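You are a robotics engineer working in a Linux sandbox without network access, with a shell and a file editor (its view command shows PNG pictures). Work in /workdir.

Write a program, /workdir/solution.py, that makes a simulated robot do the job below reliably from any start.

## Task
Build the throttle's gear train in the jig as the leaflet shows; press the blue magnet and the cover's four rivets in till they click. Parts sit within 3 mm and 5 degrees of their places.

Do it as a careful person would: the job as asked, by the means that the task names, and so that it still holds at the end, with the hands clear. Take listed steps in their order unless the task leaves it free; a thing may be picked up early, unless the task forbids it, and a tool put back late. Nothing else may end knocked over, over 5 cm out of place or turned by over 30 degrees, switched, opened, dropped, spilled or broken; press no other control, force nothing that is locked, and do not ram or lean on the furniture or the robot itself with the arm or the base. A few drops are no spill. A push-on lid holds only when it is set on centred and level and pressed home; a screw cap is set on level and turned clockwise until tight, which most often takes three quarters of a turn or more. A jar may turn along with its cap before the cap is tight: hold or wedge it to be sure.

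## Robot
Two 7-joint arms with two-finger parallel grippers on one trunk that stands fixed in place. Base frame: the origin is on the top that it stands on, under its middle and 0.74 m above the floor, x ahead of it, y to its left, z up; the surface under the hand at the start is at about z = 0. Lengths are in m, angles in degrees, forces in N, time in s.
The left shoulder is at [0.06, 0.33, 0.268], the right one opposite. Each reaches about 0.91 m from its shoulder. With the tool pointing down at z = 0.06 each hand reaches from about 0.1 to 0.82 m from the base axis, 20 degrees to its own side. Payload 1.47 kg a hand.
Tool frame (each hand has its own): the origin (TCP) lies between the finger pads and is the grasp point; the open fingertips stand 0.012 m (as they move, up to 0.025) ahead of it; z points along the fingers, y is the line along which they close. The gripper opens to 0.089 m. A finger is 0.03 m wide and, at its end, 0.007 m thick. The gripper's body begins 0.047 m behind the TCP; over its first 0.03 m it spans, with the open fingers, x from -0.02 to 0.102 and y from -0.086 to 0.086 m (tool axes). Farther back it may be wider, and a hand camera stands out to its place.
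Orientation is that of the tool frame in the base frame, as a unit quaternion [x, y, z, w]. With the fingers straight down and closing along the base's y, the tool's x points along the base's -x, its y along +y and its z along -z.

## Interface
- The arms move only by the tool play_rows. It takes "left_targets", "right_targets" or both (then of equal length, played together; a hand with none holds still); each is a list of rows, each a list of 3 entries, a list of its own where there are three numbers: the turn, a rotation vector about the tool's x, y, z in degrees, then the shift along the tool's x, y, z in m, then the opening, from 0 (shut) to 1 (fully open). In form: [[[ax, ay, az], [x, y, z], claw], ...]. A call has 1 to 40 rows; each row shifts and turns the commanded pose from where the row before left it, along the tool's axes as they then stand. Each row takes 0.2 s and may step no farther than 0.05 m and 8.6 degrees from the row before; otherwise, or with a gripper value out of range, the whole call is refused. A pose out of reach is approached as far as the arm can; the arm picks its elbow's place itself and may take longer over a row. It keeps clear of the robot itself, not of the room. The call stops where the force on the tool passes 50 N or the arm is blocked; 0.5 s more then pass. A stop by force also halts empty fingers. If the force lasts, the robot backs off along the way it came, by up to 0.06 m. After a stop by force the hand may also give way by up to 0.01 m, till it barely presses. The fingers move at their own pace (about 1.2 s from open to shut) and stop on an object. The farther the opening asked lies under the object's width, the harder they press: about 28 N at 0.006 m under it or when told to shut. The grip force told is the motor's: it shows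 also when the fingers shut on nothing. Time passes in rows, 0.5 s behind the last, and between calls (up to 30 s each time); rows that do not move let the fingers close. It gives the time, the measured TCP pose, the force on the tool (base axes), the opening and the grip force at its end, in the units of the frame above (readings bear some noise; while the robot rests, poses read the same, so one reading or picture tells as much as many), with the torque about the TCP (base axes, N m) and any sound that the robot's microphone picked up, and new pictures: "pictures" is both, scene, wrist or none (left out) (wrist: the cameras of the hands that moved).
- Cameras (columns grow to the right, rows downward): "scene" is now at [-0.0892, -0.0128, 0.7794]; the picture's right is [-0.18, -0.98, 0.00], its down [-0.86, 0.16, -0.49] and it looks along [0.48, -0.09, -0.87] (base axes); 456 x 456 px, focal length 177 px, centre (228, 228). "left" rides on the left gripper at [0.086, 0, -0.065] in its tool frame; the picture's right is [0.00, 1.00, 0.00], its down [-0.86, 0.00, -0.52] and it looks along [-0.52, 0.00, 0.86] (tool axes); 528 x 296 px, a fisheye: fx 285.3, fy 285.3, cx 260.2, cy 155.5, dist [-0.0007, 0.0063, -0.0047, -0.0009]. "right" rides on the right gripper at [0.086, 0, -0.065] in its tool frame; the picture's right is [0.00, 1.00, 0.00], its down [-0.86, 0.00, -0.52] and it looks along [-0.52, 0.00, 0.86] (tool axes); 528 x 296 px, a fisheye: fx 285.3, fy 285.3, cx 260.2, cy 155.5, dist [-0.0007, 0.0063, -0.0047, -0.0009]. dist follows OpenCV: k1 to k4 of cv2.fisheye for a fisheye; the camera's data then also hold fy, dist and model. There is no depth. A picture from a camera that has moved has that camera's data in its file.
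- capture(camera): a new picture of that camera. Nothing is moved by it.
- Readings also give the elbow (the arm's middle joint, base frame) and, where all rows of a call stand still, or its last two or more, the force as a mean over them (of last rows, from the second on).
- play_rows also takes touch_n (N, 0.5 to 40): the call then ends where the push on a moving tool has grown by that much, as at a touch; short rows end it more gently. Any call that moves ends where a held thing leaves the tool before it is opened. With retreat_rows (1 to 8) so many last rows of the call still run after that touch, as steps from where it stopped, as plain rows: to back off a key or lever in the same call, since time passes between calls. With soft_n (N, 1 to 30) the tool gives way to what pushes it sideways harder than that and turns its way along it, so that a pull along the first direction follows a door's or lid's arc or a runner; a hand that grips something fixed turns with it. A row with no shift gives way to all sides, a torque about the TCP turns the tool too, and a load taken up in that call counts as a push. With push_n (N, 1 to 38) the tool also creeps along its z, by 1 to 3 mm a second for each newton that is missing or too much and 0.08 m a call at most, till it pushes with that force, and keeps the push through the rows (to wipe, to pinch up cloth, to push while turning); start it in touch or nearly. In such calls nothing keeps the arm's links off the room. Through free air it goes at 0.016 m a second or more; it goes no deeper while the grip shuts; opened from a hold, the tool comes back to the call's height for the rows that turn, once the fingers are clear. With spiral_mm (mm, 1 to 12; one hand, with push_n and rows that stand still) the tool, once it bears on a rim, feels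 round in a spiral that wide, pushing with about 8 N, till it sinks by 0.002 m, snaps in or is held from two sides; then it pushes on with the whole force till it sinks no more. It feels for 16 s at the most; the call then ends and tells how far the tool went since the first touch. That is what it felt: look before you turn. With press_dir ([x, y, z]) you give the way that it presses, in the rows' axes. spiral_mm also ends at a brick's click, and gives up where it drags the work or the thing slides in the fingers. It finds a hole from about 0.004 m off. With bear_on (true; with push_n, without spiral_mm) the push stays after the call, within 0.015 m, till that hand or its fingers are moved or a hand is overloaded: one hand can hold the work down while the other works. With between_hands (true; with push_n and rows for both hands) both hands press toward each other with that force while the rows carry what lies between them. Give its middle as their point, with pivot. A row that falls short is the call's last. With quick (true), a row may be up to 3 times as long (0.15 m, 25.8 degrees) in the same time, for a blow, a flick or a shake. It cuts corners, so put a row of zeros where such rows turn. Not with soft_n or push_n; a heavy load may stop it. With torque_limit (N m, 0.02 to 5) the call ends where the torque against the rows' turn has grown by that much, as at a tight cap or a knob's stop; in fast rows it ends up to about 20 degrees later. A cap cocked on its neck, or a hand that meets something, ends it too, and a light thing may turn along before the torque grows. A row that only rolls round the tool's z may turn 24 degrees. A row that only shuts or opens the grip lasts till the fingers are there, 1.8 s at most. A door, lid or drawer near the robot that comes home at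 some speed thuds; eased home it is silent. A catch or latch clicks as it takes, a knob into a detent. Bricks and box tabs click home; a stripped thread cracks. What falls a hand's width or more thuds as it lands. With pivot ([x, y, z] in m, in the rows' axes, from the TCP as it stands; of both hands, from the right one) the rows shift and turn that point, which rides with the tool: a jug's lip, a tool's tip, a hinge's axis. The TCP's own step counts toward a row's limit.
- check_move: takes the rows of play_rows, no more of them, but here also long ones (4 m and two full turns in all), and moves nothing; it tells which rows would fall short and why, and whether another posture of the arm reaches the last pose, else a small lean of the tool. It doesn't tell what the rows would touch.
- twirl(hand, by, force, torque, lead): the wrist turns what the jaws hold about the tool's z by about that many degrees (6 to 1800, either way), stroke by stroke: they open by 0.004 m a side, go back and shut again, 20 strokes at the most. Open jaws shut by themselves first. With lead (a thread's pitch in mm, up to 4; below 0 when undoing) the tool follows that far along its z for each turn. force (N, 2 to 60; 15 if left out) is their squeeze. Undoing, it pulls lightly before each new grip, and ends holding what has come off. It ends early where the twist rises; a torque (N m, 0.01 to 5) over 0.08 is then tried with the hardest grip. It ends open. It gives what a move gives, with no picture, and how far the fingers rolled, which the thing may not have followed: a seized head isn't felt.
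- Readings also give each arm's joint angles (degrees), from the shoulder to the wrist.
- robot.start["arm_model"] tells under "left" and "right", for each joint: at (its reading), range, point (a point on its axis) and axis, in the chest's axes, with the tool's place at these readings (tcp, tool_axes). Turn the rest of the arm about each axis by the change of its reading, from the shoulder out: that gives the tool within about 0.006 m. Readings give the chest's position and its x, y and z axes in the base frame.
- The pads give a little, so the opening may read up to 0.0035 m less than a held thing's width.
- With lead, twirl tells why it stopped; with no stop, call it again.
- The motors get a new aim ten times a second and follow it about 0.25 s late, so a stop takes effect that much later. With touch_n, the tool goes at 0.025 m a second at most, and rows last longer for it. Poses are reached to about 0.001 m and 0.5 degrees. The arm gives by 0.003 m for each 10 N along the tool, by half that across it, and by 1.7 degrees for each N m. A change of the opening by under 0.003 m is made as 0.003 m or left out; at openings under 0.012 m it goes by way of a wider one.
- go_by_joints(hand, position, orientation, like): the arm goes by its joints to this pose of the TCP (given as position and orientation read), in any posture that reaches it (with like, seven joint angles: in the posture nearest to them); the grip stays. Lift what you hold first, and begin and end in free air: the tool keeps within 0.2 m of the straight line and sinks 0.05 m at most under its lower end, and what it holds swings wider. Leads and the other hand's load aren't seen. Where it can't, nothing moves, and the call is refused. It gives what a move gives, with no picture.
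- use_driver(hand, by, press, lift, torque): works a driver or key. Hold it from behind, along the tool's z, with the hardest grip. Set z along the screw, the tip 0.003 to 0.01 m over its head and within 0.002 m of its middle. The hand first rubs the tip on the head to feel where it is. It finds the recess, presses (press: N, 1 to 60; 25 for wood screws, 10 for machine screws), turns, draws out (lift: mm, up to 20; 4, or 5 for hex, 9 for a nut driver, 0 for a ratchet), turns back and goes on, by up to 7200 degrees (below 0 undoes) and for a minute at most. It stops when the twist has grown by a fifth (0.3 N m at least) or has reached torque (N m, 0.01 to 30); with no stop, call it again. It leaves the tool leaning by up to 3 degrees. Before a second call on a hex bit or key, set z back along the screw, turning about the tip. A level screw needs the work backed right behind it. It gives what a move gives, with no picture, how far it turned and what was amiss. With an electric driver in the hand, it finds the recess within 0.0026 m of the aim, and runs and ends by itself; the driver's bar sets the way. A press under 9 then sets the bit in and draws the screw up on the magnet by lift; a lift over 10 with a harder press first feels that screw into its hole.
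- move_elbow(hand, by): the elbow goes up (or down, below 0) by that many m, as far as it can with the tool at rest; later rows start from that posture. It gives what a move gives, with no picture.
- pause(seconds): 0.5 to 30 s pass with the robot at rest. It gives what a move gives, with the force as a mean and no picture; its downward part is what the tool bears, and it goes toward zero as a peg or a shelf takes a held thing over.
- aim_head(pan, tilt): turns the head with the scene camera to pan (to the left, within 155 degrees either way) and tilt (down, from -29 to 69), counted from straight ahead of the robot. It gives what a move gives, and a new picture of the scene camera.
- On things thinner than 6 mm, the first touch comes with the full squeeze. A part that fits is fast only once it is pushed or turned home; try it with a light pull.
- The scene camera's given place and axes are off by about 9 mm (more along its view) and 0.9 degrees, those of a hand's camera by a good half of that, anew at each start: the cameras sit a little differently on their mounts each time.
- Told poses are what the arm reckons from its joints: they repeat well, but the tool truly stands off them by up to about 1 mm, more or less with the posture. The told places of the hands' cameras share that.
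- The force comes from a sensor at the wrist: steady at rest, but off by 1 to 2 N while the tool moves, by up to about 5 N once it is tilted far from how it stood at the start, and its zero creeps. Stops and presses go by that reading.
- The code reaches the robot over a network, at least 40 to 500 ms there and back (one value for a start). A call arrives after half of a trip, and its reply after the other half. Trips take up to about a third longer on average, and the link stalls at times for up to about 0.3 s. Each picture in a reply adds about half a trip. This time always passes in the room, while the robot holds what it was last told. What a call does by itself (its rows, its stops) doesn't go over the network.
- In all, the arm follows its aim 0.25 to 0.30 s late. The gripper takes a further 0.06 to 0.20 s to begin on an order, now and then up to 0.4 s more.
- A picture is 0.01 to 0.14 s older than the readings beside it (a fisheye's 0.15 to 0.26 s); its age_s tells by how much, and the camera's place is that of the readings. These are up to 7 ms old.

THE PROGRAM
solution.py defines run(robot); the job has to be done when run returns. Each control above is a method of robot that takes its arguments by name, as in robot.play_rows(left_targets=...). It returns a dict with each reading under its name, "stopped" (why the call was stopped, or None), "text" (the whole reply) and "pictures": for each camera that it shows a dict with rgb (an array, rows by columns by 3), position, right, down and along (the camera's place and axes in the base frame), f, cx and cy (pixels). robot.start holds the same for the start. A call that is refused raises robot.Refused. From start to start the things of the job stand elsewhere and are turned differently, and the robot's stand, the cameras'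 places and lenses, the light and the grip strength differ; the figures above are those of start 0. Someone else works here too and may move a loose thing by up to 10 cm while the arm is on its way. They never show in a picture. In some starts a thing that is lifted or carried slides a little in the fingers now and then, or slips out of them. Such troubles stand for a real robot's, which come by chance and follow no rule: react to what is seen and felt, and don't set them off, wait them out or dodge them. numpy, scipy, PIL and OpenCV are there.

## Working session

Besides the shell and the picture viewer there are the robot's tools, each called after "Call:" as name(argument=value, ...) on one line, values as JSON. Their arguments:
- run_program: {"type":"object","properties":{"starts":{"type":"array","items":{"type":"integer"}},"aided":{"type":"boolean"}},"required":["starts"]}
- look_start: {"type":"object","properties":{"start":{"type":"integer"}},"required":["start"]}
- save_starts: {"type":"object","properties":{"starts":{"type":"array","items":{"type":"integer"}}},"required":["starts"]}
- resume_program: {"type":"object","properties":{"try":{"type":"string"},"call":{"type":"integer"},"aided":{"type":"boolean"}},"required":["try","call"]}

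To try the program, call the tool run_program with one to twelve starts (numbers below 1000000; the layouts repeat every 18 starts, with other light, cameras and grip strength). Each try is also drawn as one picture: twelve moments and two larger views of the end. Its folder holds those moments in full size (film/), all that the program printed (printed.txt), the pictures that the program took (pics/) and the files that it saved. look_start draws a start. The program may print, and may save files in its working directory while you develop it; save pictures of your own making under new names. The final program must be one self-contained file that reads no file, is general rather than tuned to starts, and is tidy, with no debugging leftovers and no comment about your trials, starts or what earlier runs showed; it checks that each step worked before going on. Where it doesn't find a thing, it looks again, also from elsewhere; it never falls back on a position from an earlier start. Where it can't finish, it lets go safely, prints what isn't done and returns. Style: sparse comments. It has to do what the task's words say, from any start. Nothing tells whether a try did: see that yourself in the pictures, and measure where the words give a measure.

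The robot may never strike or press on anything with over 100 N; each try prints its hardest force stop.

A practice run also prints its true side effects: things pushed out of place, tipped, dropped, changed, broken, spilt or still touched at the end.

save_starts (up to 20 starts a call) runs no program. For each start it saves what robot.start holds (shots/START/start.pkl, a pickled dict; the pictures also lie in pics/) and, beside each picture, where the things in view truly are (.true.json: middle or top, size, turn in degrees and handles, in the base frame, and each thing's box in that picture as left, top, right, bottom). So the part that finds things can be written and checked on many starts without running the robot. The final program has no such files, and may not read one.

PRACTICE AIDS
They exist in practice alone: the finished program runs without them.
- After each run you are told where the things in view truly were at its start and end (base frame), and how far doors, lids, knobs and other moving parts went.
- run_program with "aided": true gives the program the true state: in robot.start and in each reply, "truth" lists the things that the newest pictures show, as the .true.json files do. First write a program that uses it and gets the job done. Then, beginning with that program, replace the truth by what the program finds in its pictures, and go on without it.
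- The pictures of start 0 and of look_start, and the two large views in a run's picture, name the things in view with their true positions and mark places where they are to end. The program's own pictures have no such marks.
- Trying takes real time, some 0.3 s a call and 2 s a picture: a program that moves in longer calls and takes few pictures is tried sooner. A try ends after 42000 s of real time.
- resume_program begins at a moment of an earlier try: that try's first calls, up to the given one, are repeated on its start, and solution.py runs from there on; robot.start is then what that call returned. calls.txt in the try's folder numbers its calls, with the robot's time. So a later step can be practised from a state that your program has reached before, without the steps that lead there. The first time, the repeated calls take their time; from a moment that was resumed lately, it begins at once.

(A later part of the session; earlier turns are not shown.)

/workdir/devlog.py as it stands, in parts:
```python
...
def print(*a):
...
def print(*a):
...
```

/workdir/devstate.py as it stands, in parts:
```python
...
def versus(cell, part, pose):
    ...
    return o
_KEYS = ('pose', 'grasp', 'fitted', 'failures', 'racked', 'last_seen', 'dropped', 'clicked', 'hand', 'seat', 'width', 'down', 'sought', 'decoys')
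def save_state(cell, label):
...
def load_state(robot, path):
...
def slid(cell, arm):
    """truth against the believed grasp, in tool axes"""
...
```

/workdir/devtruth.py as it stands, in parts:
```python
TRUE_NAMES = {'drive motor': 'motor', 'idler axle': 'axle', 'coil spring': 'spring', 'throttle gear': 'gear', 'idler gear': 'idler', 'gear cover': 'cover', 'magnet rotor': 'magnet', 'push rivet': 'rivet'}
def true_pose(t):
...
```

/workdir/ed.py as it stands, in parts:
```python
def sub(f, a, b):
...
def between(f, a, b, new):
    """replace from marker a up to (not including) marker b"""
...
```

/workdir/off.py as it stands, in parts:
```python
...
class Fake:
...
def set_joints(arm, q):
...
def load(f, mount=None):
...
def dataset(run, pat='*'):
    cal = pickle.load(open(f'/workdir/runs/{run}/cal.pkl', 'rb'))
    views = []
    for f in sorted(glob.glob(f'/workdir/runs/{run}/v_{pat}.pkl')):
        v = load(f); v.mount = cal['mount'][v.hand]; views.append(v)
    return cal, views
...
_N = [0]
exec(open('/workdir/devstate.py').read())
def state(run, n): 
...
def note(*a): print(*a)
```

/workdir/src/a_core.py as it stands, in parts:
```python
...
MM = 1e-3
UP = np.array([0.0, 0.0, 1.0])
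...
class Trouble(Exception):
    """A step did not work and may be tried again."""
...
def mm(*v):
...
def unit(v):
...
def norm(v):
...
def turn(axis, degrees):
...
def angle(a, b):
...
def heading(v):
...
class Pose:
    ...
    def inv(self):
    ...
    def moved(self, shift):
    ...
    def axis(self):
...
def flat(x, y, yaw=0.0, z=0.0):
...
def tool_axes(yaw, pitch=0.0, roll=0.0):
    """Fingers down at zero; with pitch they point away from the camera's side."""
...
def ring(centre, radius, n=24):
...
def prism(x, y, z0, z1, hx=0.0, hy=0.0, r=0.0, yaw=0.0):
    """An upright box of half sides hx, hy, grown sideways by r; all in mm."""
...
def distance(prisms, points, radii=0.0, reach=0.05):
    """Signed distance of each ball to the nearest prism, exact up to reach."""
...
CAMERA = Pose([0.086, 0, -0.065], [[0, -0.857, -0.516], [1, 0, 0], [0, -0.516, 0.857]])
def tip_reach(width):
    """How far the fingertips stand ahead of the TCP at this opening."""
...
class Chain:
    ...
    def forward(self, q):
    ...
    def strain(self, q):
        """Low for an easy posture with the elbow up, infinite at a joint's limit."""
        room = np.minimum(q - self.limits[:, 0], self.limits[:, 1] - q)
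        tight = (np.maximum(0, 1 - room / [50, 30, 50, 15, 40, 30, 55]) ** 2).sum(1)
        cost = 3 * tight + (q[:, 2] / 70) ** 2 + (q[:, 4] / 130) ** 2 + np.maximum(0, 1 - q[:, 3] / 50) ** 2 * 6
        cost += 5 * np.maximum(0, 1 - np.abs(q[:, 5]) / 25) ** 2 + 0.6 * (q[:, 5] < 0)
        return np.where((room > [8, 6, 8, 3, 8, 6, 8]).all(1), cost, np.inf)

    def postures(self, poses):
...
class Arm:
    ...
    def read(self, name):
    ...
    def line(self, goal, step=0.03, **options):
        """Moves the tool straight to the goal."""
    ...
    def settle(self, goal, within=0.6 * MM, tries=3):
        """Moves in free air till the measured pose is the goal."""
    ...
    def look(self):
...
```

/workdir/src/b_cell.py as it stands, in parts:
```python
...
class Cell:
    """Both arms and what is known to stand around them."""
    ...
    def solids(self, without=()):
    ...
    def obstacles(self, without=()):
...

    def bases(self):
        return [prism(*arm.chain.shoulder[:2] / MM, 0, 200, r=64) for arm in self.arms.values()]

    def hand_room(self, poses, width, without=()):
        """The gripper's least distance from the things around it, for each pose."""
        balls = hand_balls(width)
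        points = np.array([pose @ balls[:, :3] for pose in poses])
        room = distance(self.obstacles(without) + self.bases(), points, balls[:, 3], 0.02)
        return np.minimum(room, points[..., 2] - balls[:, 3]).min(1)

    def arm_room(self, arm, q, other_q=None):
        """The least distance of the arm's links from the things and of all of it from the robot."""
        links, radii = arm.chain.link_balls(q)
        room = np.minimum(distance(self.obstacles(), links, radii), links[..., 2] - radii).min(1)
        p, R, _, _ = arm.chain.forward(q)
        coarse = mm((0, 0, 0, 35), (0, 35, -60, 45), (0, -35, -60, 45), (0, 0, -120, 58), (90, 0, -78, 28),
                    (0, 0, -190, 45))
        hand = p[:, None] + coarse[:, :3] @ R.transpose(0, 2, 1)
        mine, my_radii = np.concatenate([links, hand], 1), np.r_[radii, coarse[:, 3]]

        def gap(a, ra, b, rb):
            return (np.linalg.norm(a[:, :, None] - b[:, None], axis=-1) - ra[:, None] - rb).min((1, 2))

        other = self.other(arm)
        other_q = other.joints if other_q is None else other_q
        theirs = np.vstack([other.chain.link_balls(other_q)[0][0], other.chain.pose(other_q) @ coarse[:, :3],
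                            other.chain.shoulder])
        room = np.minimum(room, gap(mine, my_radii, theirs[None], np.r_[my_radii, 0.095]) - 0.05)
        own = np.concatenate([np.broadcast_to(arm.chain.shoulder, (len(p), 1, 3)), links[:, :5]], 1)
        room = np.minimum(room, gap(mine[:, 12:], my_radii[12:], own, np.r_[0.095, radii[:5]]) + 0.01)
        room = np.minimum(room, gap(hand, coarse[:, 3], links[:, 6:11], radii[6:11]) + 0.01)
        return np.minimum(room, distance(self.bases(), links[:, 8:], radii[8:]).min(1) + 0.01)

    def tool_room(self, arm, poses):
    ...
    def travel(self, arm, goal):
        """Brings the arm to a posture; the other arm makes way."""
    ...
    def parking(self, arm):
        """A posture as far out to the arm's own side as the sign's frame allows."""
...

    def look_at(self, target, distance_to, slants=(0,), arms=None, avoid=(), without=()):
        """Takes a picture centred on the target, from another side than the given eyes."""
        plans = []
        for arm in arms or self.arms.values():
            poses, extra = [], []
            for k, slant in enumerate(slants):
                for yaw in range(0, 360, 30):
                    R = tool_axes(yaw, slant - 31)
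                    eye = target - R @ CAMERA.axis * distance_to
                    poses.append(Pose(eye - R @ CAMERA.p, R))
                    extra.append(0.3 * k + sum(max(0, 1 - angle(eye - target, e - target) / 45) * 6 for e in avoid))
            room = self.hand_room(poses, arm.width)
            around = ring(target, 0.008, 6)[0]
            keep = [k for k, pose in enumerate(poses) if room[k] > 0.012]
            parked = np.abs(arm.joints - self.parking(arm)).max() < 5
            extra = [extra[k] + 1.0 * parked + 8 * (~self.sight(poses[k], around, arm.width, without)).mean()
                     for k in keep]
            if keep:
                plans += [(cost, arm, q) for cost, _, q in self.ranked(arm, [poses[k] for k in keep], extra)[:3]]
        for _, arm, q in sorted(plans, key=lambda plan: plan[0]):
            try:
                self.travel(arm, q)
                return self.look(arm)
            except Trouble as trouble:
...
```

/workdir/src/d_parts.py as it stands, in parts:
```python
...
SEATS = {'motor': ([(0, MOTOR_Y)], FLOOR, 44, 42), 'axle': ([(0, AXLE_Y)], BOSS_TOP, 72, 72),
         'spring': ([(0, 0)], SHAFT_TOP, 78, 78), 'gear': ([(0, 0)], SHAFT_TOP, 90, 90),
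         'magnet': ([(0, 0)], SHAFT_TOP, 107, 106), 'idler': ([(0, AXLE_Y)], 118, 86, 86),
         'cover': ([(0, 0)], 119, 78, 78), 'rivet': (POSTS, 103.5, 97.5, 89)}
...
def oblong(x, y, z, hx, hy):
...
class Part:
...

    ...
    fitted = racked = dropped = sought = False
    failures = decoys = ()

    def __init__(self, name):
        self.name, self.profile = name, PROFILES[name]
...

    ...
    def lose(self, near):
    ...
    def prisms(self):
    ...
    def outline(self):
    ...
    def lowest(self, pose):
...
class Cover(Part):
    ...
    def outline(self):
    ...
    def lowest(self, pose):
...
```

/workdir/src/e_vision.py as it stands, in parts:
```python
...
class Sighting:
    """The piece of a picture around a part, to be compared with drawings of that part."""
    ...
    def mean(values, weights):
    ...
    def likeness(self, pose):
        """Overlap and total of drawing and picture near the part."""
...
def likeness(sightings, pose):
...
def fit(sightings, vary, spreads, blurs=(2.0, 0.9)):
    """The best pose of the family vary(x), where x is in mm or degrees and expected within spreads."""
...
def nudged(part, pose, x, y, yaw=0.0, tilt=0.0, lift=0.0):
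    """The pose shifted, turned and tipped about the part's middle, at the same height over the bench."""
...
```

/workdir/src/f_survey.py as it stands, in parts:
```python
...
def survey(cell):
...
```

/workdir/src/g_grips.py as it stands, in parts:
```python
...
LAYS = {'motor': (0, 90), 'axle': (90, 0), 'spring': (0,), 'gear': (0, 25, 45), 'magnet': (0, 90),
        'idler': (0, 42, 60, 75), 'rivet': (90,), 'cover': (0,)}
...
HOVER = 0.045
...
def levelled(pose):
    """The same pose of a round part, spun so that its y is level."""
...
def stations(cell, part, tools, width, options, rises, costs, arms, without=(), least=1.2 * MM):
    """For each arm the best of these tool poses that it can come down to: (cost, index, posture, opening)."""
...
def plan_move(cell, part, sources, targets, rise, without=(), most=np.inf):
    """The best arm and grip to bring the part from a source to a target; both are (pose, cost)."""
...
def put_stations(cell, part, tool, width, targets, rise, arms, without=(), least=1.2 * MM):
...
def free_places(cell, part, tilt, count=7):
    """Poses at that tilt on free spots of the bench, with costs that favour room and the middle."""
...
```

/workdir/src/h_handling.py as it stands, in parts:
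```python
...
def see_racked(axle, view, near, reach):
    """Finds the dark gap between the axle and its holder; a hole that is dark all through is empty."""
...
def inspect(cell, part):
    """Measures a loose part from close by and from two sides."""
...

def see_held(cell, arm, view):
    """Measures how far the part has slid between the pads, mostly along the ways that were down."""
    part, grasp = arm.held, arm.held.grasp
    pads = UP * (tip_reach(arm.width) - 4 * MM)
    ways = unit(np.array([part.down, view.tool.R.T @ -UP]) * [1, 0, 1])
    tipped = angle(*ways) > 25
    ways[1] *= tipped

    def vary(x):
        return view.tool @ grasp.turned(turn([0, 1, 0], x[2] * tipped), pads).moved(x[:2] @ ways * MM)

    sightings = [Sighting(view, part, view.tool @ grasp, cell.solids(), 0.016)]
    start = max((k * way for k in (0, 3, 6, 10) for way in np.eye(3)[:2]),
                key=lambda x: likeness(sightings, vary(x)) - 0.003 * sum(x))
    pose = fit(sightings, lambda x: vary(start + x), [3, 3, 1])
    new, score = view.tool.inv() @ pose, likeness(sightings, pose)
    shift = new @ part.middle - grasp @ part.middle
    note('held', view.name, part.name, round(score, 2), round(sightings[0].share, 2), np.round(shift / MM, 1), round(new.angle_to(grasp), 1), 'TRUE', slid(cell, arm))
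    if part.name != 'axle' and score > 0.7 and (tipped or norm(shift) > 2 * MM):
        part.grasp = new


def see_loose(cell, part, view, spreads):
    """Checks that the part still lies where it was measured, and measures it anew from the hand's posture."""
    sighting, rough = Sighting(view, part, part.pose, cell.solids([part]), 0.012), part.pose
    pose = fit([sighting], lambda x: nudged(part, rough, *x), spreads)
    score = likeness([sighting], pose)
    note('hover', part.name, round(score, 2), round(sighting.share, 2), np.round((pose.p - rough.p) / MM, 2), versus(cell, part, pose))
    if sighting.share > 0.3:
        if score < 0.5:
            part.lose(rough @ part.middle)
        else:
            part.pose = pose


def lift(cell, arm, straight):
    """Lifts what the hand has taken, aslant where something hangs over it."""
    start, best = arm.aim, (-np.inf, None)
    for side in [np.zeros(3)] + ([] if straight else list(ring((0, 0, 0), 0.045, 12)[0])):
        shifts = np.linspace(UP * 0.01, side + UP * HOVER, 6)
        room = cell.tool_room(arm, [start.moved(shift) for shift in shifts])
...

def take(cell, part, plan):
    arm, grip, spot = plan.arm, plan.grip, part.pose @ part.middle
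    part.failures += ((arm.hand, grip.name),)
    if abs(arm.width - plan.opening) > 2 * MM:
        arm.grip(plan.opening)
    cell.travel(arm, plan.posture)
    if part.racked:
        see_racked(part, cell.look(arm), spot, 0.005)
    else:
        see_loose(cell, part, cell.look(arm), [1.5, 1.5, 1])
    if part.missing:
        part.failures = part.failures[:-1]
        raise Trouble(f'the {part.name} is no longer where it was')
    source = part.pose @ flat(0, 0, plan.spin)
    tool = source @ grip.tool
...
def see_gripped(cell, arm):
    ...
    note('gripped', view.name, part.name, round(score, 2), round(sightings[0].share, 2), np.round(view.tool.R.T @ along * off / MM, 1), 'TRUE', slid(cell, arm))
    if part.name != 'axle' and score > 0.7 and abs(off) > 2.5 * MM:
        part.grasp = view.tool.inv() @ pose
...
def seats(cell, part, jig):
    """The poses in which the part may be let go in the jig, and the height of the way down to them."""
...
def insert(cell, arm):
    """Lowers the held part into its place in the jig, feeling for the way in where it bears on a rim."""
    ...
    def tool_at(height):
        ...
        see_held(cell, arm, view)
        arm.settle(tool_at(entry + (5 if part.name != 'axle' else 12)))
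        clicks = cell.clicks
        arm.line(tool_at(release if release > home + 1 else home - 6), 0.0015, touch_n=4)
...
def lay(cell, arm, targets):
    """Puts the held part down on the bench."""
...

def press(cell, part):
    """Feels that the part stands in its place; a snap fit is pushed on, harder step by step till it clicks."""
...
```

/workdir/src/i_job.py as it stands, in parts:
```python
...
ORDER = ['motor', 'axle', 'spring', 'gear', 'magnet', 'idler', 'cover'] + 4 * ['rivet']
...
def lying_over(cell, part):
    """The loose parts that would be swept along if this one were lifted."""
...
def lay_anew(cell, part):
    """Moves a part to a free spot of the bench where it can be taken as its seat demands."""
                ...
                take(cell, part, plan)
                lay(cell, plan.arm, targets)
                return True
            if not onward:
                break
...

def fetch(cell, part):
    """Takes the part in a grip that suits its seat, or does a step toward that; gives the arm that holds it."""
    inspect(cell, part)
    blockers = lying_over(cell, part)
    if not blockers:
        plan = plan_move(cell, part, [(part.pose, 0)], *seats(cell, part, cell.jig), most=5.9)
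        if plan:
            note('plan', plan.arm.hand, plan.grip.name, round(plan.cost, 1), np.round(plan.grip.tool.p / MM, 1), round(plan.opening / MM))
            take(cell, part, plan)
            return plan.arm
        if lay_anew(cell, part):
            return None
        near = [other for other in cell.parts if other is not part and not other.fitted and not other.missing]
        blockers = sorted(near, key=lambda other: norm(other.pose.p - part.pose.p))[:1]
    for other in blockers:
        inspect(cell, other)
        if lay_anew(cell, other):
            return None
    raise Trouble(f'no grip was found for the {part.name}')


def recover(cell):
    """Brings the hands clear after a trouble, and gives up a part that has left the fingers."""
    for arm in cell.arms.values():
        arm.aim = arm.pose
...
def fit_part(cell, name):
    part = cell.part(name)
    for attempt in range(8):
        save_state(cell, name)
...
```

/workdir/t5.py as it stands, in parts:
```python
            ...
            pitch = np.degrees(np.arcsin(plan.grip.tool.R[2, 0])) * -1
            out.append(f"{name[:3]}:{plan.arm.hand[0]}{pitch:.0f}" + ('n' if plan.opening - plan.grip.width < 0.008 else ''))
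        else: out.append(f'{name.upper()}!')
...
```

```bash
cd /workdir && grep -n "^24[0-9] \|^# plan\|^# rivet" runs/024_start0/log.txt | sed -n '/^[0-9]*:240/,/^[0-9]*:249/p' | cut -c1-330; cat runs/025_start0/log.txt | cut -c1-330 | tail -12
```

```text
328:240 t442.3 c50 r414 r line<settle<take<fetch 1  p [331.7, -172.8, 63.2] F [0.0, -0.1, 0.4] w 24.4 g 0.0  
329:241 t444.9 c50 r415 r line<take<fetch<fit_part 9 {'touch_n': 6} p [332.3, -172.8, 28.4] F [0.0, -0.2, 0.1] w 24.4 g 0.0  
330:242 t446.5 c50 r416 r grip<take<fetch<fit_part 1  p [332.1, -172.9, 28.3] F [0.1, -0.3, 0.2] w 14.0 g 17.4  
331:243 t446.5 c50 r417 r look<look<see_gripped<take   p [332.1, -172.9, 28.3] F [0.1, -0.3, 0.2] w 14.0 g None  taken
333:244 t448.7 c50 r418 r line<lift<take<fetch 5  p [331.8, -173.4, 73.3] F [-0.1, -0.1, 0.1] w 14.0 g 17.7  
334:245 t452.9 c51 r423 r swing_to<follow<travel<carry   p [313.9, -192.1, 108.8] F [1.8, -1.0, 1.0] w 14.0 g 17.0 J[ 37   7  -1 131 -10  79 -11] stops so far: 1, the hardest at 70 N | stopped (right hand): the force on the tool passed its limit at 70 N (the readings are from after the stop); the commanded pose is now the measur
335:# rivet: the arm did not get there
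336:246 t454.7 c51 r425 r line<recover<fit_part<run 5  p [313.3, -191.2, 153.3] F [0.3, 0.3, 1.0] w 14.0 g 16.5  stops so far: 1, the hardest at 70 N
338:247 t456.5 c51 r426 r swing_to<follow<travel<carry   p [313.4, -191.0, 208.4] F [0.2, 0.4, 0.8] w 14.0 g 17.1 J[ 37  -2   0 124 -10  96 -14] stops so far: 1, the hardest at 70 N
339:248 t458.8 c51 r428 r swing_to<follow<travel<carry   p [219.5, -15.8, 73.7] F [0.0, 0.0, 0.0] w 14.0 g 17.3 J[ 21  -8  44 152   9  34 -64] stops so far: 1, the hardest at 70 N
340:249 t458.8 c51 r429 r look<look<lay<fit_part   p [219.5, -15.8, 73.7] F [0.0, 0.0, 0.0] w 14.0 g None  taken
238 t441.3 c4 r303 r swing_to<follow<travel<take   p [331.5, -172.9, 73.3] F [-0.3, -0.2, -0.1] w 24.4 g 0.0 J[ 27 -13   3 160   1  33 106] 
239 t441.3 c4 r304 r look<look<take<fetch   p [331.5, -172.9, 73.3] F [-0.3, -0.2, -0.1] w 24.4 g None  taken
# hover rivet 0.96 1.0 [-0.04 -0.42 -0.  ] err [-0.2 -0.5 -0. ] tilt 90/90 yaw 103/-77.0
240 t442.7 c4 r305 r line<settle<take<fetch 1  p [331.8, -173.6, 63.9] F [-0.1, -0.1, 0.2] w 24.4 g 0.1  
241 t445.2 c4 r307 r line<take<fetch<run 9 {'touch_n': 6} p [332.2, -173.0, 28.1] F [0.1, -0.1, 0.2] w 24.4 g 0.0  
242 t446.6 c4 r308 r grip<take<fetch<run 1  p [332.0, -173.1, 27.9] F [-0.1, -0.2, 0.1] w 14.0 g 16.8  
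243 t446.6 c4 r308 r look<look<see_gripped<take   p [332.0, -173.1, 27.9] F [-0.1, -0.2, 0.1] w 14.0 g None  taken
# gripped v_243_see_gripped rivet 0.94 0.77 [-0.8  0.  -0. ] TRUE [-0.5  0.2 -0. ] tilt 90/90
244 t448.9 c4 r310 r line<lift<take<fetch 5  p [331.4, -173.7, 73.4] F [0.0, -0.2, 0.1] w 14.0 g 17.0  
245 t453.1 c5 r315 r swing_to<follow<travel<carry   p [295.8, -174.4, 96.0] F [1.0, -1.1, 1.5] w 14.0 g 17.0 J[ 43   5  -7 135  -2  74  -5] stopped (right hand): the force on the tool passed its limit at 50 N (the readings are from after the stop); the commanded pose is now the measured one
# OTHER POSTURE [ 46. -33.  45. 172. -95.  61. -28.] [ 43.   5.  -7. 135.  -2.  74.  -5.]
# the arm did not get there
```

```bash
cd /workdir && cat > t21.py <<'E'
from off import *
cell=Cell(Fake(0)); arm=cell.arms['right']
for q in ([46,-33,45,172,-95,61,-28.],[47,-18,46,171,-98,73,-19],[40,-44,47,171,-57,29,118],[72,-26,1,174,-40,22,-101],[43,9,48,168,-104,95,-8]):
    q=np.array(q,float); p,R,pts,ax=arm.chain.forward(q)
    print(q, 'tcp',p[0]*1e3,'axis',R[0][:,2]); 
    sh=arm.chain.shoulder
    for nm,x in (('elbow',pts[0,3]),('wrist',pts[0,5]),('j7',pts[0,6]),('flange',p[0]-0.25*R[0][:,2])):
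        print('   ',nm,x*1e3,'r base',round(norm((x-sh)[:2])*1e3),'d shoulder',round(norm(x-sh)*1e3),'r mast',round(norm(x[:2])*1e3))
E
python3 t21.py
```

```text
[ 46. -33.  45. 172. -95.  61. -28.] tcp [285.41 -56.05 238.4 ] axis [ 0.97  0.26 -0.  ]
    elbow [ -55.73 -396.75  534.07] r base 134 d shoulder 298 r mast 401
    wrist [  56.37 -153.87  306.52] r base 176 d shoulder 180 r mast 164
    j7 [140.73 -94.88 238.87] r base 249 d shoulder 250 r mast 170
    flange [  43.96 -120.89  239.21] r base 210 d shoulder 212 r mast 129
[ 47. -18.  46. 171. -98.  73. -19.] tcp [284.81 -57.15 202.38] axis [ 0.97  0.26 -0.01]
    elbow [  -5.53 -345.21  558.05] r base 67 d shoulder 298 r mast 345
    wrist [  53.27 -144.78  275.73] r base 185 d shoulder 186 r mast 154
    j7 [140.11 -95.9  203.32] r base 247 d shoulder 256 r mast 170
    flange [  43.33 -121.85  203.98] r base 209 d shoulder 219 r mast 129
[ 40. -44.  47. 171. -57.  29. 118.] tcp [232.17 -40.55 175.72] axis [ 0.84  0.22 -0.5 ]
    elbow [-100.66 -415.03  503.77] r base 182 d shoulder 298 r mast 427
    wrist [  60.52 -155.39  330.73] r base 175 d shoulder 186 r mast 167
    j7 [107.05 -73.69 251.15] r base 261 d shoulder 261 r mast 130
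    flange [ 23.34 -95.82 301.56] r base 237 d shoulder 239 r mast 99
[  72.  -26.    1.  174.  -40.   22. -101.] tcp [159.6  -59.44  77.97] axis [ 0.31  0.16 -0.94]
    elbow [  34.21 -407.08  554.47] r base 81 d shoulder 298 r mast 409
    wrist [ 108.6  -171.35  305.01] r base 166 d shoulder 170 r mast 203
    j7 [113.17 -84.02 218.26] r base 252 d shoulder 257 r mast 141
    flange [  82.16 -100.47  312.11] r base 231 d shoulder 235 r mast 130
[  43.    9.   48.  168. -104.   95.   -8.] tcp [289.4  -65.4  145.92] axis [ 0.97  0.24 -0.  ]
    elbow [  92.44 -246.62  552.  ] r base 89 d shoulder 298 r mast 263
    wrist [  52.41 -134.52  221.6 ] r base 196 d shoulder 201 r mast 144
    j7 [ 144.06 -101.66  146.13] r base 243 d shoulder 272 r mast 176
    flange [  46.84 -125.95  146.31] r base 205 d shoulder 238 r mast 134
```

```bash
cd /workdir && cp -r src /tmp/src_ctx5 && cat > /tmp/e1.py <<'E'
import sys; sys.path.insert(0,'/workdir')
from ed import *
sub('a_core.py', """        return np.where((room > [8, 6, 8, 3, 8, 6, 8]).all(1), cost, np.inf)
""", """        folded = q[:, 3] > 171.5 - 6 * np.abs(np.sin(np.radians(q[:, 4])))
        return np.where((room > [8, 6, 8, 3, 8, 6, 8]).all(1) & ~folded, cost, np.inf)
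""")
sub('a_core.py', '''infinite at a joint's limit."""''', '''infinite at a joint's limit or with the wrist at the shoulder."""''')
sub('b_cell.py', """    def bases(self):
        return [prism(*arm.chain.shoulder[:2] / MM, 0, 200, r=64) for arm in self.arms.values()]
""", """    def bases(self, margin=0):
        return [prism(*arm.chain.shoulder[:2] / MM, 0, top, r=radius) for arm in self.arms.values()
                for top, radius in ((200, 64), (135, 64 + margin))]
""")
sub('b_cell.py', "room = distance(self.obstacles(without) + self.bases(), points, balls[:, 3], 0.02)", "room = distance(self.obstacles(without) + self.bases(21), points, balls[:, 3], 0.02)")
sub('b_cell.py', """        return np.minimum(room, distance(self.bases(), links[:, 8:], radii[8:]).min(1) + 0.01)
""", """        room = np.minimum(room, distance(self.bases(24), hand[:, 1:], coarse[1:, 3]).min(1))
        return np.minimum(room, distance(self.bases(), links[:, 8:], radii[8:]).min(1) + 0.01)
""")
between('b_cell.py', "    def look_at(", None, '''    def viewpoints(self, arm, target, stances, avoid, without):
        """Postures that centre the camera on the target; a stance is (distance, slant, cost)."""
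        poses, extra = [], []
        for away, slant, cost in stances:
            for yaw in range(0, 360, 30):
                R = tool_axes(yaw, slant - 31)
                eye = target - R @ CAMERA.axis * away
                poses.append(Pose(eye - R @ CAMERA.p, R))
                extra.append(cost + sum(max(0, 1 - angle(eye - target, e - target) / 45) * 6 for e in avoid))
        keep = np.flatnonzero(self.hand_room(poses, arm.width) > 0.012)
        around = ring(target, 0.008, 6)[0]
        parked = np.abs(arm.joints - self.parking(arm)).max() < 5
        extra = [extra[k] + 1.0 * parked + 8 * (~self.sight(poses[k], around, arm.width, without)).mean() for k in keep]
        ranked = self.ranked(arm, [poses[k] for k in keep], extra) if len(keep) else []
        return [(cost, arm, q) for cost, _, q in ranked[:3]]

    def look_at(self, target, away, slants=(0,), arms=None, avoid=(), without=()):
        """Takes a picture centred on the target, from another side than the given eyes."""
        plans = []
        for stances in ([(away, slant, 0.3 * k) for k, slant in enumerate(slants)],
                        [(away + more, slant, 1.5 + 20 * more) for more in (0, 0.07) for slant in (-45, -25, 10, 45)]):
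            if min([plan[0] for plan in plans], default=np.inf) > 4:
                for arm in arms or self.arms.values():
                    plans += self.viewpoints(arm, target, stances, avoid, without)
        for _, arm, q in sorted(plans, key=lambda plan: plan[0]):
            try:
                self.travel(arm, q)
                return self.look(arm)
            except Trouble as trouble:
                print('looking:', trouble)
        raise Trouble('no place to look from')
''')
between('h_handling.py', "def see_held(", "def lift(", '''def see_held(cell, arm, view):
    """Measures how far the part has slid between the pads, along a way that was down and that the camera can see."""
    part, grasp = arm.held, arm.held.grasp
    sight = unit(grasp @ part.middle - CAMERA.p)
    way = min(unit(np.array([part.down, view.tool.R.T @ -UP]) * [1, 0, 1]), key=lambda way: abs(way @ sight))
    sightings = [Sighting(view, part, view.tool @ grasp, cell.solids(), 0.016)]

    def vary(slide):
        return view.tool @ grasp.moved(way * slide * MM)

    start = max((0, 3, 6, 10), key=lambda slide: likeness(sightings, vary(slide)) - 0.003 * slide)
    pose = fit(sightings, lambda x: vary(start + x[0]), [3])
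    new, score = view.tool.inv() @ pose, likeness(sightings, pose)
    note('held', view.name, part.name, round(score, 2), round(sightings[0].share, 2), np.round((new.p - grasp.p) / MM, 1), round(abs(way @ sight), 2), 'TRUE', slid(cell, arm))
    if part.name != 'axle' and score > 0.7 and abs(way @ sight) < 0.85 and norm(new.p - grasp.p) > 1.8 * MM:
        part.grasp = new


def steep(view, point):
    """Tells whether the camera looks down enough to judge how far along the bench the point is."""
    return angle(view.eye - point, UP) < 57


def see_loose(cell, part, view):
    """Checks that the part still lies where it was measured, and measures it anew from the hand's posture."""
    sighting, rough = Sighting(view, part, part.pose, cell.solids([part]), 0.012), part.pose
    middle = rough @ part.middle
    pose = fit([sighting], lambda x: nudged(part, rough, *x), [1.5, 1.5, 1])
    score, shift = likeness([sighting], pose), pose @ part.middle - middle
    note('hover', part.name, round(score, 2), round(sighting.share, 2), np.round(shift / MM, 2), versus(cell, part, pose), steep(view, middle))
    if sighting.share < 0.3:
        return
    if score < 0.5:
        part.lose(middle)
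        raise Trouble(f'the {part.name} is no longer where it was')
    if not steep(view, middle):
        ahead = unit((middle - view.eye) * [1, 1, 0])
        pose = rough.moved(shift - ahead * (shift @ ahead) * (abs(shift @ ahead) < 0.012))
    if score > 0.75 or norm(pose.p - rough.p) > 6 * MM:
        part.pose = pose
    if norm(part.pose @ part.middle - middle) > 6 * MM:
        raise Trouble(f'the {part.name} has moved')


''')
between('h_handling.py', "def take(", "    source = part.pose @ flat(0, 0, plan.spin)", '''def take(cell, part, plan):
    arm, grip = plan.arm, plan.grip
    part.failures += ((arm.hand, grip.name),)
    if abs(arm.width - plan.opening) > 2 * MM:
        arm.grip(plan.opening)
    cell.travel(arm, plan.posture)
    if part.racked:
        see_racked(part, cell.look(arm), part.pose.p, 0.005)
        if part.missing:
            raise Trouble('the axle is no longer in its holder')
    else:
        see_loose(cell, part, cell.look(arm))
''')
sub('h_handling.py', "    if part.name != 'axle' and score > 0.7 and abs(off) > 2.5 * MM:", "    if part.name != 'axle' and score > 0.7 and abs(off) > 2.5 * MM and steep(view, believed @ part.middle):")
sub('h_handling.py', """        arm.settle(tool_at(entry + (5 if part.name != 'axle' else 12)))
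""", """        arm.settle(tool_at(entry + 12))
        if part.name != 'axle' and not arm.line(tool_at(entry + 4), 0.004, touch_n=4)['stopped']:
            arm.settle(tool_at(entry + 4))
""")
sub('h_handling.py', "def press(cell, part):", '''def roll_clear(cell, part):
    """Rolls a lying part away from what it lies against, under the shut fingertips."""
    if not part.profile or abs(part.pose.axis[2]) > 0.45:
        return False
    z0, z1, radius, _ = max(part.profile, key=lambda section: (section[2], section[1] - section[0]))
    centre, across = part.pose @ mm(0, 0, (z0 + z1) / 2), unit(np.cross(UP, part.pose.axis))
    around = cell.solids([part]) + cell.bases()
    side = max(across, -across, key=lambda way: distance(around, centre + way * mm(5, 10, 20, 30)[:, None]).sum())
    corners = oblong(0, 0, tip_reach(0) / MM, 15, 6.5)
    tools, strokes, costs = [], [], []
    for yaw, half in ((0, 13), (90, 5), (180, 13), (270, 5)):
        for lean in range(-60, 61, 15):
            R = turn(side, lean) @ tool_axes(heading(side) + yaw)
            tips = corners @ R.T
            edge = tips[tips[:, 2] < tips[:, 2].min() + 1e-5].mean(0)
            for behind in (-8, -1, 2, 5):
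                roll = min(behind + half, 14) * MM
                tool = Pose(centre + UP * radius * MM - side * behind * MM - edge, R)
                if roll > 3 * MM and cell.hand_room([tool.moved(2 * roll * side)], 0.0, [part])[0] > 2 * MM:
                    tools.append(tool)
                    strokes.append(2 * roll * side)
                    costs.append((lean / 50) ** 2 + (0.014 - roll) * 400)
    found = tools and stations(cell, part, tools, 0.0, [0.0], (0.015, HOVER), costs, cell.arms.values())
    if not found:
        return False
    arm = min(found, key=lambda arm: found[arm][0])
    _, k, posture, _ = found[arm]
    note('roll', part.name, arm.hand, np.round(strokes[k] / MM), np.round(tools[k].axis, 2))
    arm.grip(0)
    cell.travel(arm, posture)
    arm.settle(tools[k].moved(UP * 0.012), MM)
    if arm.line(tools[k].moved(-UP * 0.003), 0.0015, touch_n=3)['stopped']:
        arm.line(arm.aim.moved(strokes[k]), 0.002, push_n=4, press_dir=(arm.pose.R.T @ -UP).tolist())
        part.pose = part.pose.moved(strokes[k] / 2)
    arm.aim = arm.pose
    arm.line(arm.aim.moved(UP * HOVER), 0.01)
    return True


def press(cell, part):''')
between('i_job.py', "def fetch(", "def recover(", '''def fetch(cell, part):
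    """Takes the part in a grip that suits its seat, or does a step toward that; gives the arm that holds it."""
    inspect(cell, part)
    blockers = lying_over(cell, part)
    if not blockers:
        plan = plan_move(cell, part, [(part.pose, 0)], *seats(cell, part, cell.jig), most=5.9)
        if (not plan or plan.cost > 8.5 + 3 * part.relaid) and lay_anew(cell, part):
            return None
        if plan:
            note('plan', plan.arm.hand, plan.grip.name, round(plan.cost, 1), np.round(plan.grip.tool.p / MM, 1), round(plan.opening / MM))
            take(cell, part, plan)
            return plan.arm
        if roll_clear(cell, part):
            return None
        blockers = [other for other in cell.parts if other is not part and not other.fitted and not other.missing
                    and distance(other.prisms(), part.pose @ part.outline()).min() < 0.045]
    for other in blockers:
        inspect(cell, other)
        if lay_anew(cell, other):
            return None
    raise Trouble(f'no grip was found for the {part.name}')


''')
sub('i_job.py', """                lay(cell, plan.arm, targets)
""", """                lay(cell, plan.arm, targets)
                part.relaid += 1
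""")
sub('i_job.py', "range(8)", "range(12)")
sub('d_parts.py', "    failures = decoys = ()\n", "    failures = decoys = ()\n    relaid = 0\n")
sub('/workdir/devstate.py', "'decoys')", "'decoys', 'relaid')")
E
python3 /tmp/e1.py && ./dev.sh && cat > t22.py <<'E'
# offline plan check on all layouts, from the first saved state of a run
from off import *
import time,re
def first(n):
    d=[d for d in sorted(glob.glob(f'runs/02[2-9]_start*')+glob.glob('runs/0[3-9]*_start*')) if int(d.split('start')[1])%18==n and glob.glob(d+'/s_0[0-7]*.pkl')][-1]
    return d.split('/')[1], int(sorted(glob.glob(d+'/s_*.pkl'))[0][-7:-4])
for n in map(int,sys.argv[1:]):
    run,k=first(n); d=f'/workdir/runs/{run}'
    cell=load_state(Fake(n), f'{d}/s_{k:03d}.pkl')
    for arm in cell.arms.values(): set_joints(arm, cell.parking(arm))
    out=[]
    for name in ORDER:
        part=cell.part(name); t0=time.time()
        if part.pose is None: out.append(f'{name}:MISSING'); part.fitted=True; part.seat=None; continue
        if part.profile and not part.racked: part.pose=levelled(part.pose)
        S,rise=seats(cell,part,cell.jig)
        plan=plan_move(cell,part,[(part.pose,0)],S,rise,most=5.9)
        s=f'{name[:3]}:'+(f'{plan.arm.hand[0]}{plan.grip.name[1]}={plan.cost:.1f}' if plan else 'NONE')
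        if lying_over(cell,part): s+='(under)'
        if plan:
            k=put_stations(cell,part,plan.grip.tool,plan.grip.width,S,rise,[plan.arm])[plan.arm][1]; seat=S[k][0]
        else: seat=S[0][0]
        if not plan or plan.cost>8.5:
            p2=plan_move(cell,part,[(part.pose,0)],free_places(cell,part,LAYS[name][0]),HOVER)
            s+='/relay '+(f'{p2.arm.hand[0]}{p2.grip.name}={p2.cost:.1f}' if p2 else 'NONE')
        spots,entry,release,home=SEATS[name]
        part.seat=min(spots,key=lambda sp:norm(mm(*sp)-(cell.jig.inv()@seat.p)[:2])); part.pose=seat.moved(mm(0,0,home-release)); part.fitted=True
        out.append(s)
    print(n,' '.join(out),flush=True)
E
(python3 t22.py 0 1 2 3 4 5 6 7 8 > /tmp/a.txt 2>&1 & python3 t22.py 9 10 11 12 13 14 15 16 17 > /tmp/b.txt 2>&1; wait); cat /tmp/a.txt /tmp/b.txt
```

```text
0 mot:r0=2.1 axl:l0=0.6 spr:l0=3.2 gea:r0=2.9 mag:l0=1.3 idl:l0=1.9 cov:r0=0.6 riv:l6=12.1/relay r(14, 6)=6.5 riv:r6=12.7/relay r(14, 6)=7.0 riv:r4=5.8 riv:l3=6.5
1 mot:r0=2.6 axl:l0=0.9 spr:NONE(under)/relay NONE gea:r0=1.4 mag:l0=3.2 idl:r0=1.5 cov:r0=0.9 riv:NONE/relay r(14, 7)=7.4 riv:l6=14.6/relay r(14, 7)=7.4 riv:NONE/relay r(14, 7)=6.7 riv:r2=6.0
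2 mot:l0=2.3 axl:l0=0.6 spr:r0=3.7 gea:l0=0.9 mag:NONE/relay NONE idl:l0=1.1 cov:r0=0.9 riv:l4=7.0 riv:l4=15.6/relay l(6, 6)=14.9 riv:l3=7.1 riv:NONE/relay NONE
3 mot:l0=1.9 axl:l0=0.5 spr:l2=4.6 gea:l0=0.8 mag:l0=1.6 idl:r0=2.0 cov:l0=1.3 riv:l6=11.8/relay r(14, 6)=6.7 riv:l6=13.5/relay r(14, 8)=6.9 riv:r3=5.5 riv:r4=8.4
4 mot:l0=1.9 axl:l0=0.4 spr:l0=3.5 gea:l0=0.9(under) mag:NONE/relay NONE idl:l0=0.8 cov:l0=1.1 riv:l4=6.5 riv:l4=6.3 riv:NONE/relay NONE riv:NONE/relay NONE
5 mot:l0=1.9 axl:l0=0.6 spr:l2=5.3 gea:r0=1.3 mag:r0=0.7 idl:l0=1.5 cov:r0=0.5 riv:l4=8.1 riv:r2=5.8 riv:l3=6.5 riv:r4=6.9
Traceback (most recent call last):
  File "/workdir/t22.py", line 8, in <module>
    run,k=first(n); d=f'/workdir/runs/{run}'
          ~~~~~^^^
  File "/workdir/t22.py", line 5, in first
    d=[d for d in sorted(glob.glob(f'runs/02[2-9]_start*')+glob.glob('runs/0[3-9]*_start*')) if int(d.split('start')[1])%18==n and glob.glob(d+'/s_0[0-7]*.pkl')][-1]
      ~~~~~~~~~~~~~~~~~~~~~~~~~~~~~~~~~~~~~~~~~~~~~~~~~~~~~~~~~~~~~~~~~~~~~~~~~~~~~~~~~~~~~~~~~~~~~~~~~~~~~~~~~~~~~~~~~~~~~~~~~~~~~~~~~~~~~~~~~~~~~~~~~~~~~~~~~~~^^^^
IndexError: list index out of range
9 mot:l0=2.0 axl:l0=0.6 spr:r1=3.8 gea:r0=0.9 mag:r0=0.8 idl:r0=1.5 cov:r0=0.9 riv:l4=6.7 riv:l4=6.4 riv:r6=12.7/relay r(14, 6)=6.8 riv:l3=5.8
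10 mot:l0=2.4 axl:r0=1.8 spr:r0=2.9 gea:l3=4.6 mag:r0=1.2 idl:r0=3.5 cov:r0=0.5 riv:l4=6.6 riv:NONE/relay l(14, 8)=7.6 riv:l4=6.9 riv:NONE/relay r(14, 6)=6.2
11 mot:l0=1.8 axl:l0=0.7 spr:l0=3.1 gea:l3=6.3 mag:NONE/relay NONE idl:l2=3.5 cov:r2=4.4 riv:l3=6.5 riv:NONE/relay l(14, 7)=13.3 riv:r3=6.0 riv:NONE/relay r(14, 4)=5.7
12 mot:r0=2.4 axl:r0=1.7 spr:r0=3.3 gea:r2=4.1 mag:r1=3.8 idl:l2=3.7 cov:r0=1.1 riv:NONE/relay r(14, 7)=6.9 riv:NONE/relay NONE riv:r3=5.9 riv:NONE/relay NONE
13 mot:l0=1.9 axl:l0=0.5 spr:l1=3.6 gea:NONE(under)/relay l(56, 1)=11.5 mag:l0=1.4 idl:NONE/relay NONE cov:l0=0.8 riv:NONE/relay r(6, 6)=15.2 riv:r2=5.2 riv:l6=12.6/relay r(14, 6)=6.1 riv:NONE/relay r(14, 8)=6.7
14 mot:r0=2.1 axl:r0=0.9 spr:l0=3.4 gea:l0=1.3 mag:r1=2.7 idl:r0=1.9 cov:r0=0.4 riv:NONE/relay NONE riv:l3=5.2 riv:r4=7.3 riv:r2=6.4
15 mot:r0=3.1 axl:l0=0.4 spr:l0=3.5 gea:l0=0.7 mag:l0=1.1 idl:l0=0.8 cov:l0=0.8 riv:NONE/relay l(14, 8)=7.3 riv:r3=5.5 riv:NONE/relay r(6, 6)=15.7 riv:l6=12.9/relay r(14, 6)=6.5
16 mot:NONE/relay l(29, 2)=2.8 axl:l0=0.5 spr:l0=3.0 gea:l0=1.0 mag:l1=3.0 idl:r4=11.5/relay r(14, 4)=11.9 cov:l0=0.8 riv:l4=7.7 riv:l3=6.0 riv:r4=7.3 riv:l4=8.1
17 mot:NONE/relay l(29, 2)=4.2 axl:l0=0.7 spr:l1=4.5 gea:l2=3.6 mag:l0=3.5 idl:l0=0.9 cov:l0=1.0 riv:l4=6.3 riv:NONE/relay r(14, 7)=7.8 riv:NONE/relay r(14, 7)=6.7 riv:NONE/relay r(14, 8)=8.4
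```

```bash
cd /workdir && cat >> off.py <<'E'
def layout(n):
    """a cell with the true first poses of layout n"""
    if n == 6: d = '/workdir/runs/024_start0'
    ds = [d for d in sorted(glob.glob('/workdir/runs/0*_start*')) if int(d.split('start')[1]) % 18 == n and glob.glob(d + '/s_0[0-7]*.pkl') and glob.glob(d + '/v_*survey.pkl')]
    d = ds[-1]; f = sorted(glob.glob(d + '/s_*.pkl'))[0]
    cell = load_state(Fake(n), f); T = []
    for g in sorted(glob.glob(d + '/v_*.pkl')):
        if int(g.split('/v_')[1][:3]) > int(f[-7:-4]): break
        for t in pickle.load(open(g, 'rb'))['truth'] or []:
            if t['name'] in TRUE_NAMES and not any(u['name'] == t['name'] and norm(np.array(u['centre']) - t['centre']) < 0.008 for u in T): T.append(t)
    for p in cell.parts:
        p.surveyed = p.pose
        ts = [t for t in T if TRUE_NAMES[t['name']] == p.name]
        if p.name == 'axle' or not ts: continue
        t = min(ts, key=lambda t: norm(np.array(t['centre']) - p.pose @ p.middle)) if p.pose is not None else ts[0]
        T.remove(t); p.pose = true_pose(t); p.t = t
        if p.name == 'rivet' and abs(t['tilt'] - 90) < 2 or t['tilt'] < 2: p.pose = p.pose.moved(-UP * p.lowest(p.pose) * (abs(p.lowest(p.pose)) < 0.002))
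        if p.profile: p.pose = levelled(p.pose)
    for arm in cell.arms.values(): set_joints(arm, cell.parking(arm))
    cell.run = d
    return cell
E
cat > t23.py <<'E'
from off import *
for n in range(18):
    try: cell=layout(n)
    except IndexError: print(n,'none'); continue
    out=[]
    for p in cell.parts:
        if p.surveyed is None: out.append(f'{p.name} MISSING'); continue
        e=norm(p.surveyed@p.middle-p.pose@p.middle)/MM; a=angle(p.surveyed.axis,p.pose.axis)
        if e>4 or a>12: out.append(f'{p.name} e{e:.0f} a{a:.0f} tilt {angle(p.surveyed.axis,UP):.0f}/{angle(p.pose.axis,UP):.0f}')
    print(n,cell.run[-12:],out)
E
python3 t23.py
```

```text
0 s/024_start0 ['idler e2 a82 tilt 42/42', 'rivet e0 a178 tilt 90/90', 'rivet e1 a177 tilt 90/90', 'rivet e1 a180 tilt 90/90', 'rivet e2 a179 tilt 90/90']
1 s/022_start1 ['rivet e1 a179 tilt 90/90', 'rivet e2 a176 tilt 90/90', 'rivet e2 a180 tilt 90/90', 'rivet e1 a178 tilt 90/90']
2 s/022_start2 ['magnet e2 a180 tilt 180/0', 'rivet e0 a180 tilt 90/90', 'rivet e1 a179 tilt 90/90', 'rivet e0 a180 tilt 90/90', 'rivet e1 a178 tilt 90/90']
3 s/022_start3 ['gear e5 a0 tilt 0/0', 'magnet e6 a5 tilt 5/0', 'rivet e1 a180 tilt 90/90', 'rivet e2 a177 tilt 90/90', 'rivet e3 a179 tilt 90/90', 'rivet e1 a179 tilt 90/90']
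4 s/022_start4 ['magnet e1 a180 tilt 180/0', 'rivet e1 a180 tilt 90/90', 'rivet e1 a179 tilt 90/90', 'rivet e1 a180 tilt 90/90']
5 s/022_start5 ['rivet e2 a179 tilt 90/90', 'rivet e1 a179 tilt 90/90', 'rivet e0 a180 tilt 90/90', 'rivet e2 a173 tilt 90/90']
6 s/014_start6 ['rivet e1 a180 tilt 90/90', 'rivet e1 a180 tilt 90/90', 'rivet e2 a178 tilt 90/90', 'rivet e2 a179 tilt 90/90']
7 s/024_start7 ['rivet e1 a179 tilt 90/90', 'rivet e0 a180 tilt 90/90', 'rivet e0 a90 tilt 90/90', 'rivet e1 a179 tilt 90/90']
8 s/024_start8 ['magnet e1 a180 tilt 180/0', 'rivet e1 a180 tilt 90/90', 'rivet e1 a180 tilt 90/90', 'rivet e1 a180 tilt 90/90', 'rivet e1 a179 tilt 90/90']
9 s/023_start9 ['rivet e3 a180 tilt 90/90', 'rivet e2 a178 tilt 90/90', 'rivet e2 a180 tilt 90/90', 'rivet e2 a180 tilt 90/90']
10 /023_start10 ['rivet e1 a180 tilt 90/90', 'rivet e2 a180 tilt 90/90', 'rivet e1 a179 tilt 90/90', 'rivet e1 a178 tilt 90/90']
11 /024_start11 ['magnet e1 a180 tilt 180/0', 'rivet e1 a180 tilt 90/90', 'rivet e1 a180 tilt 90/90', 'rivet e1 a180 tilt 90/90', 'rivet e1 a179 tilt 90/90']
12 /023_start12 ['rivet e1 a179 tilt 90/90', 'rivet e1 a180 tilt 90/90', 'rivet e0 a179 tilt 90/90', 'rivet e2 a179 tilt 90/90']
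13 /023_start13 ['cover e5 a0 tilt 0/0', 'gear e6 a0 tilt 0/0', 'idler e3 a176 tilt 176/0', 'motor e4 a0 tilt 0/0', 'rivet e1 a179 tilt 90/90', 'rivet e1 a180 tilt 90/90', 'rivet e1 a179 tilt 90/90', 'rivet e2 a178 tilt 90/90']
14 /024_start14 ['rivet e1 a179 tilt 90/90', 'rivet e1 a179 tilt 90/90', 'rivet e2 a40 tilt 110/109', 'rivet e2 a180 tilt 90/90']
15 /023_start15 ['rivet e0 a179 tilt 90/90', 'rivet e1 a180 tilt 90/90', 'rivet e1 a180 tilt 90/90', 'rivet e1 a179 tilt 90/90']
16 /024_start16 ['rivet e0 a180 tilt 90/90', 'rivet e0 a179 tilt 90/90', 'rivet e1 a180 tilt 90/90', 'rivet e1 a180 tilt 90/90']
17 /023_start17 ['rivet e1 a180 tilt 90/90', 'rivet e1 a179 tilt 90/90', 'rivet e1 a178 tilt 90/90', 'rivet e2 a180 tilt 90/90']
```

```bash
cd /workdir && python3 - <<'E'
s=open('off.py').read()
s=s.replace("        if p.name == 'rivet' and abs(t['tilt']","        if 5 < t['tilt'] < 175 and p.surveyed is not None: p.pose = p.surveyed.moved(t['centre'] - p.surveyed @ p.middle)\n        if p.name == 'rivet' and abs(t['tilt']")
open('off.py','w').write(s)
s=open('t22.py').read()
i=s.index('def first'); j=s.index('    out=[]')
s=s[:i]+"for n in map(int,sys.argv[1:]):\n    cell=layout(n)\n"+s[j:]
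s=s.replace("            s+='/relay '","            if not p2: s+=str(np.round(cell.jig.inv()@(part.pose@part.middle)/MM))\n            s+='/relay '")
open('t22.py','w').write(s)
E
(python3 t22.py 0 1 2 3 4 5 6 7 8 > /tmp/a.txt 2>&1 & python3 t22.py 9 10 11 12 13 14 15 16 17 > /tmp/b.txt 2>&1; wait); cat /tmp/a.txt /tmp/b.txt
```

```text
0 mot:r0=2.1 axl:l0=0.6 spr:l0=3.2 gea:r0=2.8 mag:l0=1.3 idl:l0=2.1 cov:r0=0.6 riv:l6=12.1/relay r(14, 6)=6.5 riv:r6=12.7/relay r(14, 6)=7.0 riv:r4=5.8 riv:l3=6.5
1 mot:r0=2.6 axl:l0=0.9 spr:NONE(under)[-37. 171.   6.]/relay NONE gea:r0=1.4 mag:l0=3.5 idl:r0=1.5 cov:r0=0.9 riv:NONE/relay r(14, 7)=7.4 riv:l6=14.6/relay r(14, 7)=7.4 riv:NONE/relay r(14, 7)=6.7 riv:r2=6.0
2 mot:l0=2.3 axl:l0=0.6 spr:r0=3.7 gea:l0=0.9 mag:r0=1.0 idl:l0=1.1 cov:r0=0.9 riv:l4=7.0 riv:l4=15.5/relay l(6, 6)=14.9 riv:l3=7.1 riv:NONE[-111. -350.    7.]/relay NONE
3 mot:l0=1.9 axl:l0=0.5 spr:l2=4.6 gea:l0=0.8 mag:l0=1.4 idl:l0=1.4 cov:l0=1.3 riv:l6=11.8/relay r(14, 6)=6.7 riv:l6=14.0/relay r(14, 8)=6.9 riv:r3=5.5 riv:r4=8.4
4 mot:l0=1.9 axl:l0=0.4 spr:l0=3.5 gea:l0=2.1(under) mag:l0=0.9 idl:l0=0.8 cov:l0=1.1 riv:l4=6.5 riv:l4=6.3 riv:NONE[-42. -72.  13.]/relay NONE riv:NONE[-182. -316.    7.]/relay NONE
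5 mot:l0=1.9 axl:l0=0.6 spr:l2=5.2 gea:r0=1.3 mag:r0=0.7 idl:l0=1.5 cov:r0=0.5 riv:l4=8.0 riv:r2=5.8 riv:l3=6.5 riv:r4=6.9
6 mot:l0=2.1 axl:l0=0.5 spr:l0=3.3 gea:r0=3.0 mag:l3=5.9 idl:r0=1.6 cov:r0=0.7 riv:l4=6.9 riv:r3=5.4 riv:l3=6.0 riv:l2=5.6
7 mot:l0=2.3 axl:r0=1.7 spr:r0=3.8 gea:l3=5.3 mag:r0=1.7 idl:r1=3.7 cov:r0=1.0 riv:r4=6.3 riv:NONE/relay r(14, 7)=6.9 riv:NONE[-73.  15.   7.]/relay NONE riv:r3=5.8
8 mot:r0=3.0 axl:l1=1.9 spr:l0=3.2 gea:l2=4.3 mag:l0=1.1 idl:r0=3.3 cov:l0=1.8 riv:r4=6.9 riv:l6=17.3/relay l(14, 6)=6.7 riv:r4=6.4 riv:r2=8.6/relay r(14, 6)=6.0
9 mot:l0=2.0 axl:l0=0.6 spr:r1=3.8 gea:r0=0.9 mag:r0=0.8 idl:r0=1.5 cov:r0=0.9 riv:l4=6.7 riv:l4=6.4 riv:r6=12.8/relay r(14, 6)=6.9 riv:l3=5.8
10 mot:l0=2.4 axl:r0=1.8 spr:r0=2.9 gea:l3=4.6 mag:r0=1.2 idl:r0=3.6 cov:r0=0.5 riv:l4=6.6 riv:NONE/relay l(14, 8)=7.6 riv:l4=6.9 riv:NONE/relay r(14, 6)=6.2
11 mot:l0=1.8 axl:l0=0.7 spr:l0=3.1 gea:NONE[-93. 220.   8.]/relay NONE mag:l0=0.9 idl:l2=3.5 cov:r2=4.4 riv:l3=6.5 riv:NONE/relay l(14, 7)=13.2 riv:r3=6.1 riv:NONE/relay r(14, 4)=5.7
12 mot:r0=2.4 axl:r0=1.7 spr:r0=3.3 gea:r2=4.1 mag:l2=4.3 idl:l2=3.7 cov:r0=1.1 riv:NONE/relay r(14, 7)=6.9 riv:NONE[-81. -66.   7.]/relay NONE riv:r3=5.9 riv:NONE[-132. -188.    7.]/relay NONE
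13 mot:l0=1.9 axl:l0=0.5 spr:l1=3.6 gea:NONE(under)/relay l(56, 1)=11.5 mag:l0=1.4 idl:l0=1.1 cov:l0=0.8 riv:NONE/relay r(6, 6)=15.2 riv:r2=5.2 riv:l6=12.6/relay r(14, 6)=6.1 riv:NONE/relay r(14, 8)=6.7
14 mot:r0=2.1 axl:r0=0.9 spr:l0=3.4 gea:l0=1.3 mag:r1=2.6 idl:r0=1.9 cov:r0=0.4 riv:NONE[-113. -187.    7.]/relay NONE riv:l3=5.2 riv:r4=9.0/relay r(14, 4)=7.4 riv:r2=5.8
15 mot:r0=3.1 axl:l0=0.4 spr:l0=3.7 gea:l0=0.7 mag:l0=1.0 idl:l0=0.8 cov:l0=0.8 riv:NONE/relay l(14, 8)=7.3 riv:r3=5.5 riv:NONE/relay r(6, 6)=15.7 riv:l6=12.9/relay r(14, 6)=6.5
16 mot:NONE/relay l(29, 2)=2.8 axl:l0=0.5 spr:l0=3.0 gea:l0=1.0 mag:l1=3.0 idl:r4=12.4/relay l(40, 3)=11.2 cov:l0=0.8 riv:l4=7.7 riv:l3=6.0 riv:r4=7.3 riv:l4=8.1
17 mot:NONE/relay l(29, 2)=4.2 axl:l0=0.7 spr:l1=4.6 gea:l2=3.6 mag:l0=3.4 idl:l0=0.9 cov:l0=1.0 riv:l4=6.3 riv:NONE/relay r(14, 7)=7.3 riv:NONE/relay r(14, 7)=6.7 riv:NONE/relay r(14, 8)=8.5
```

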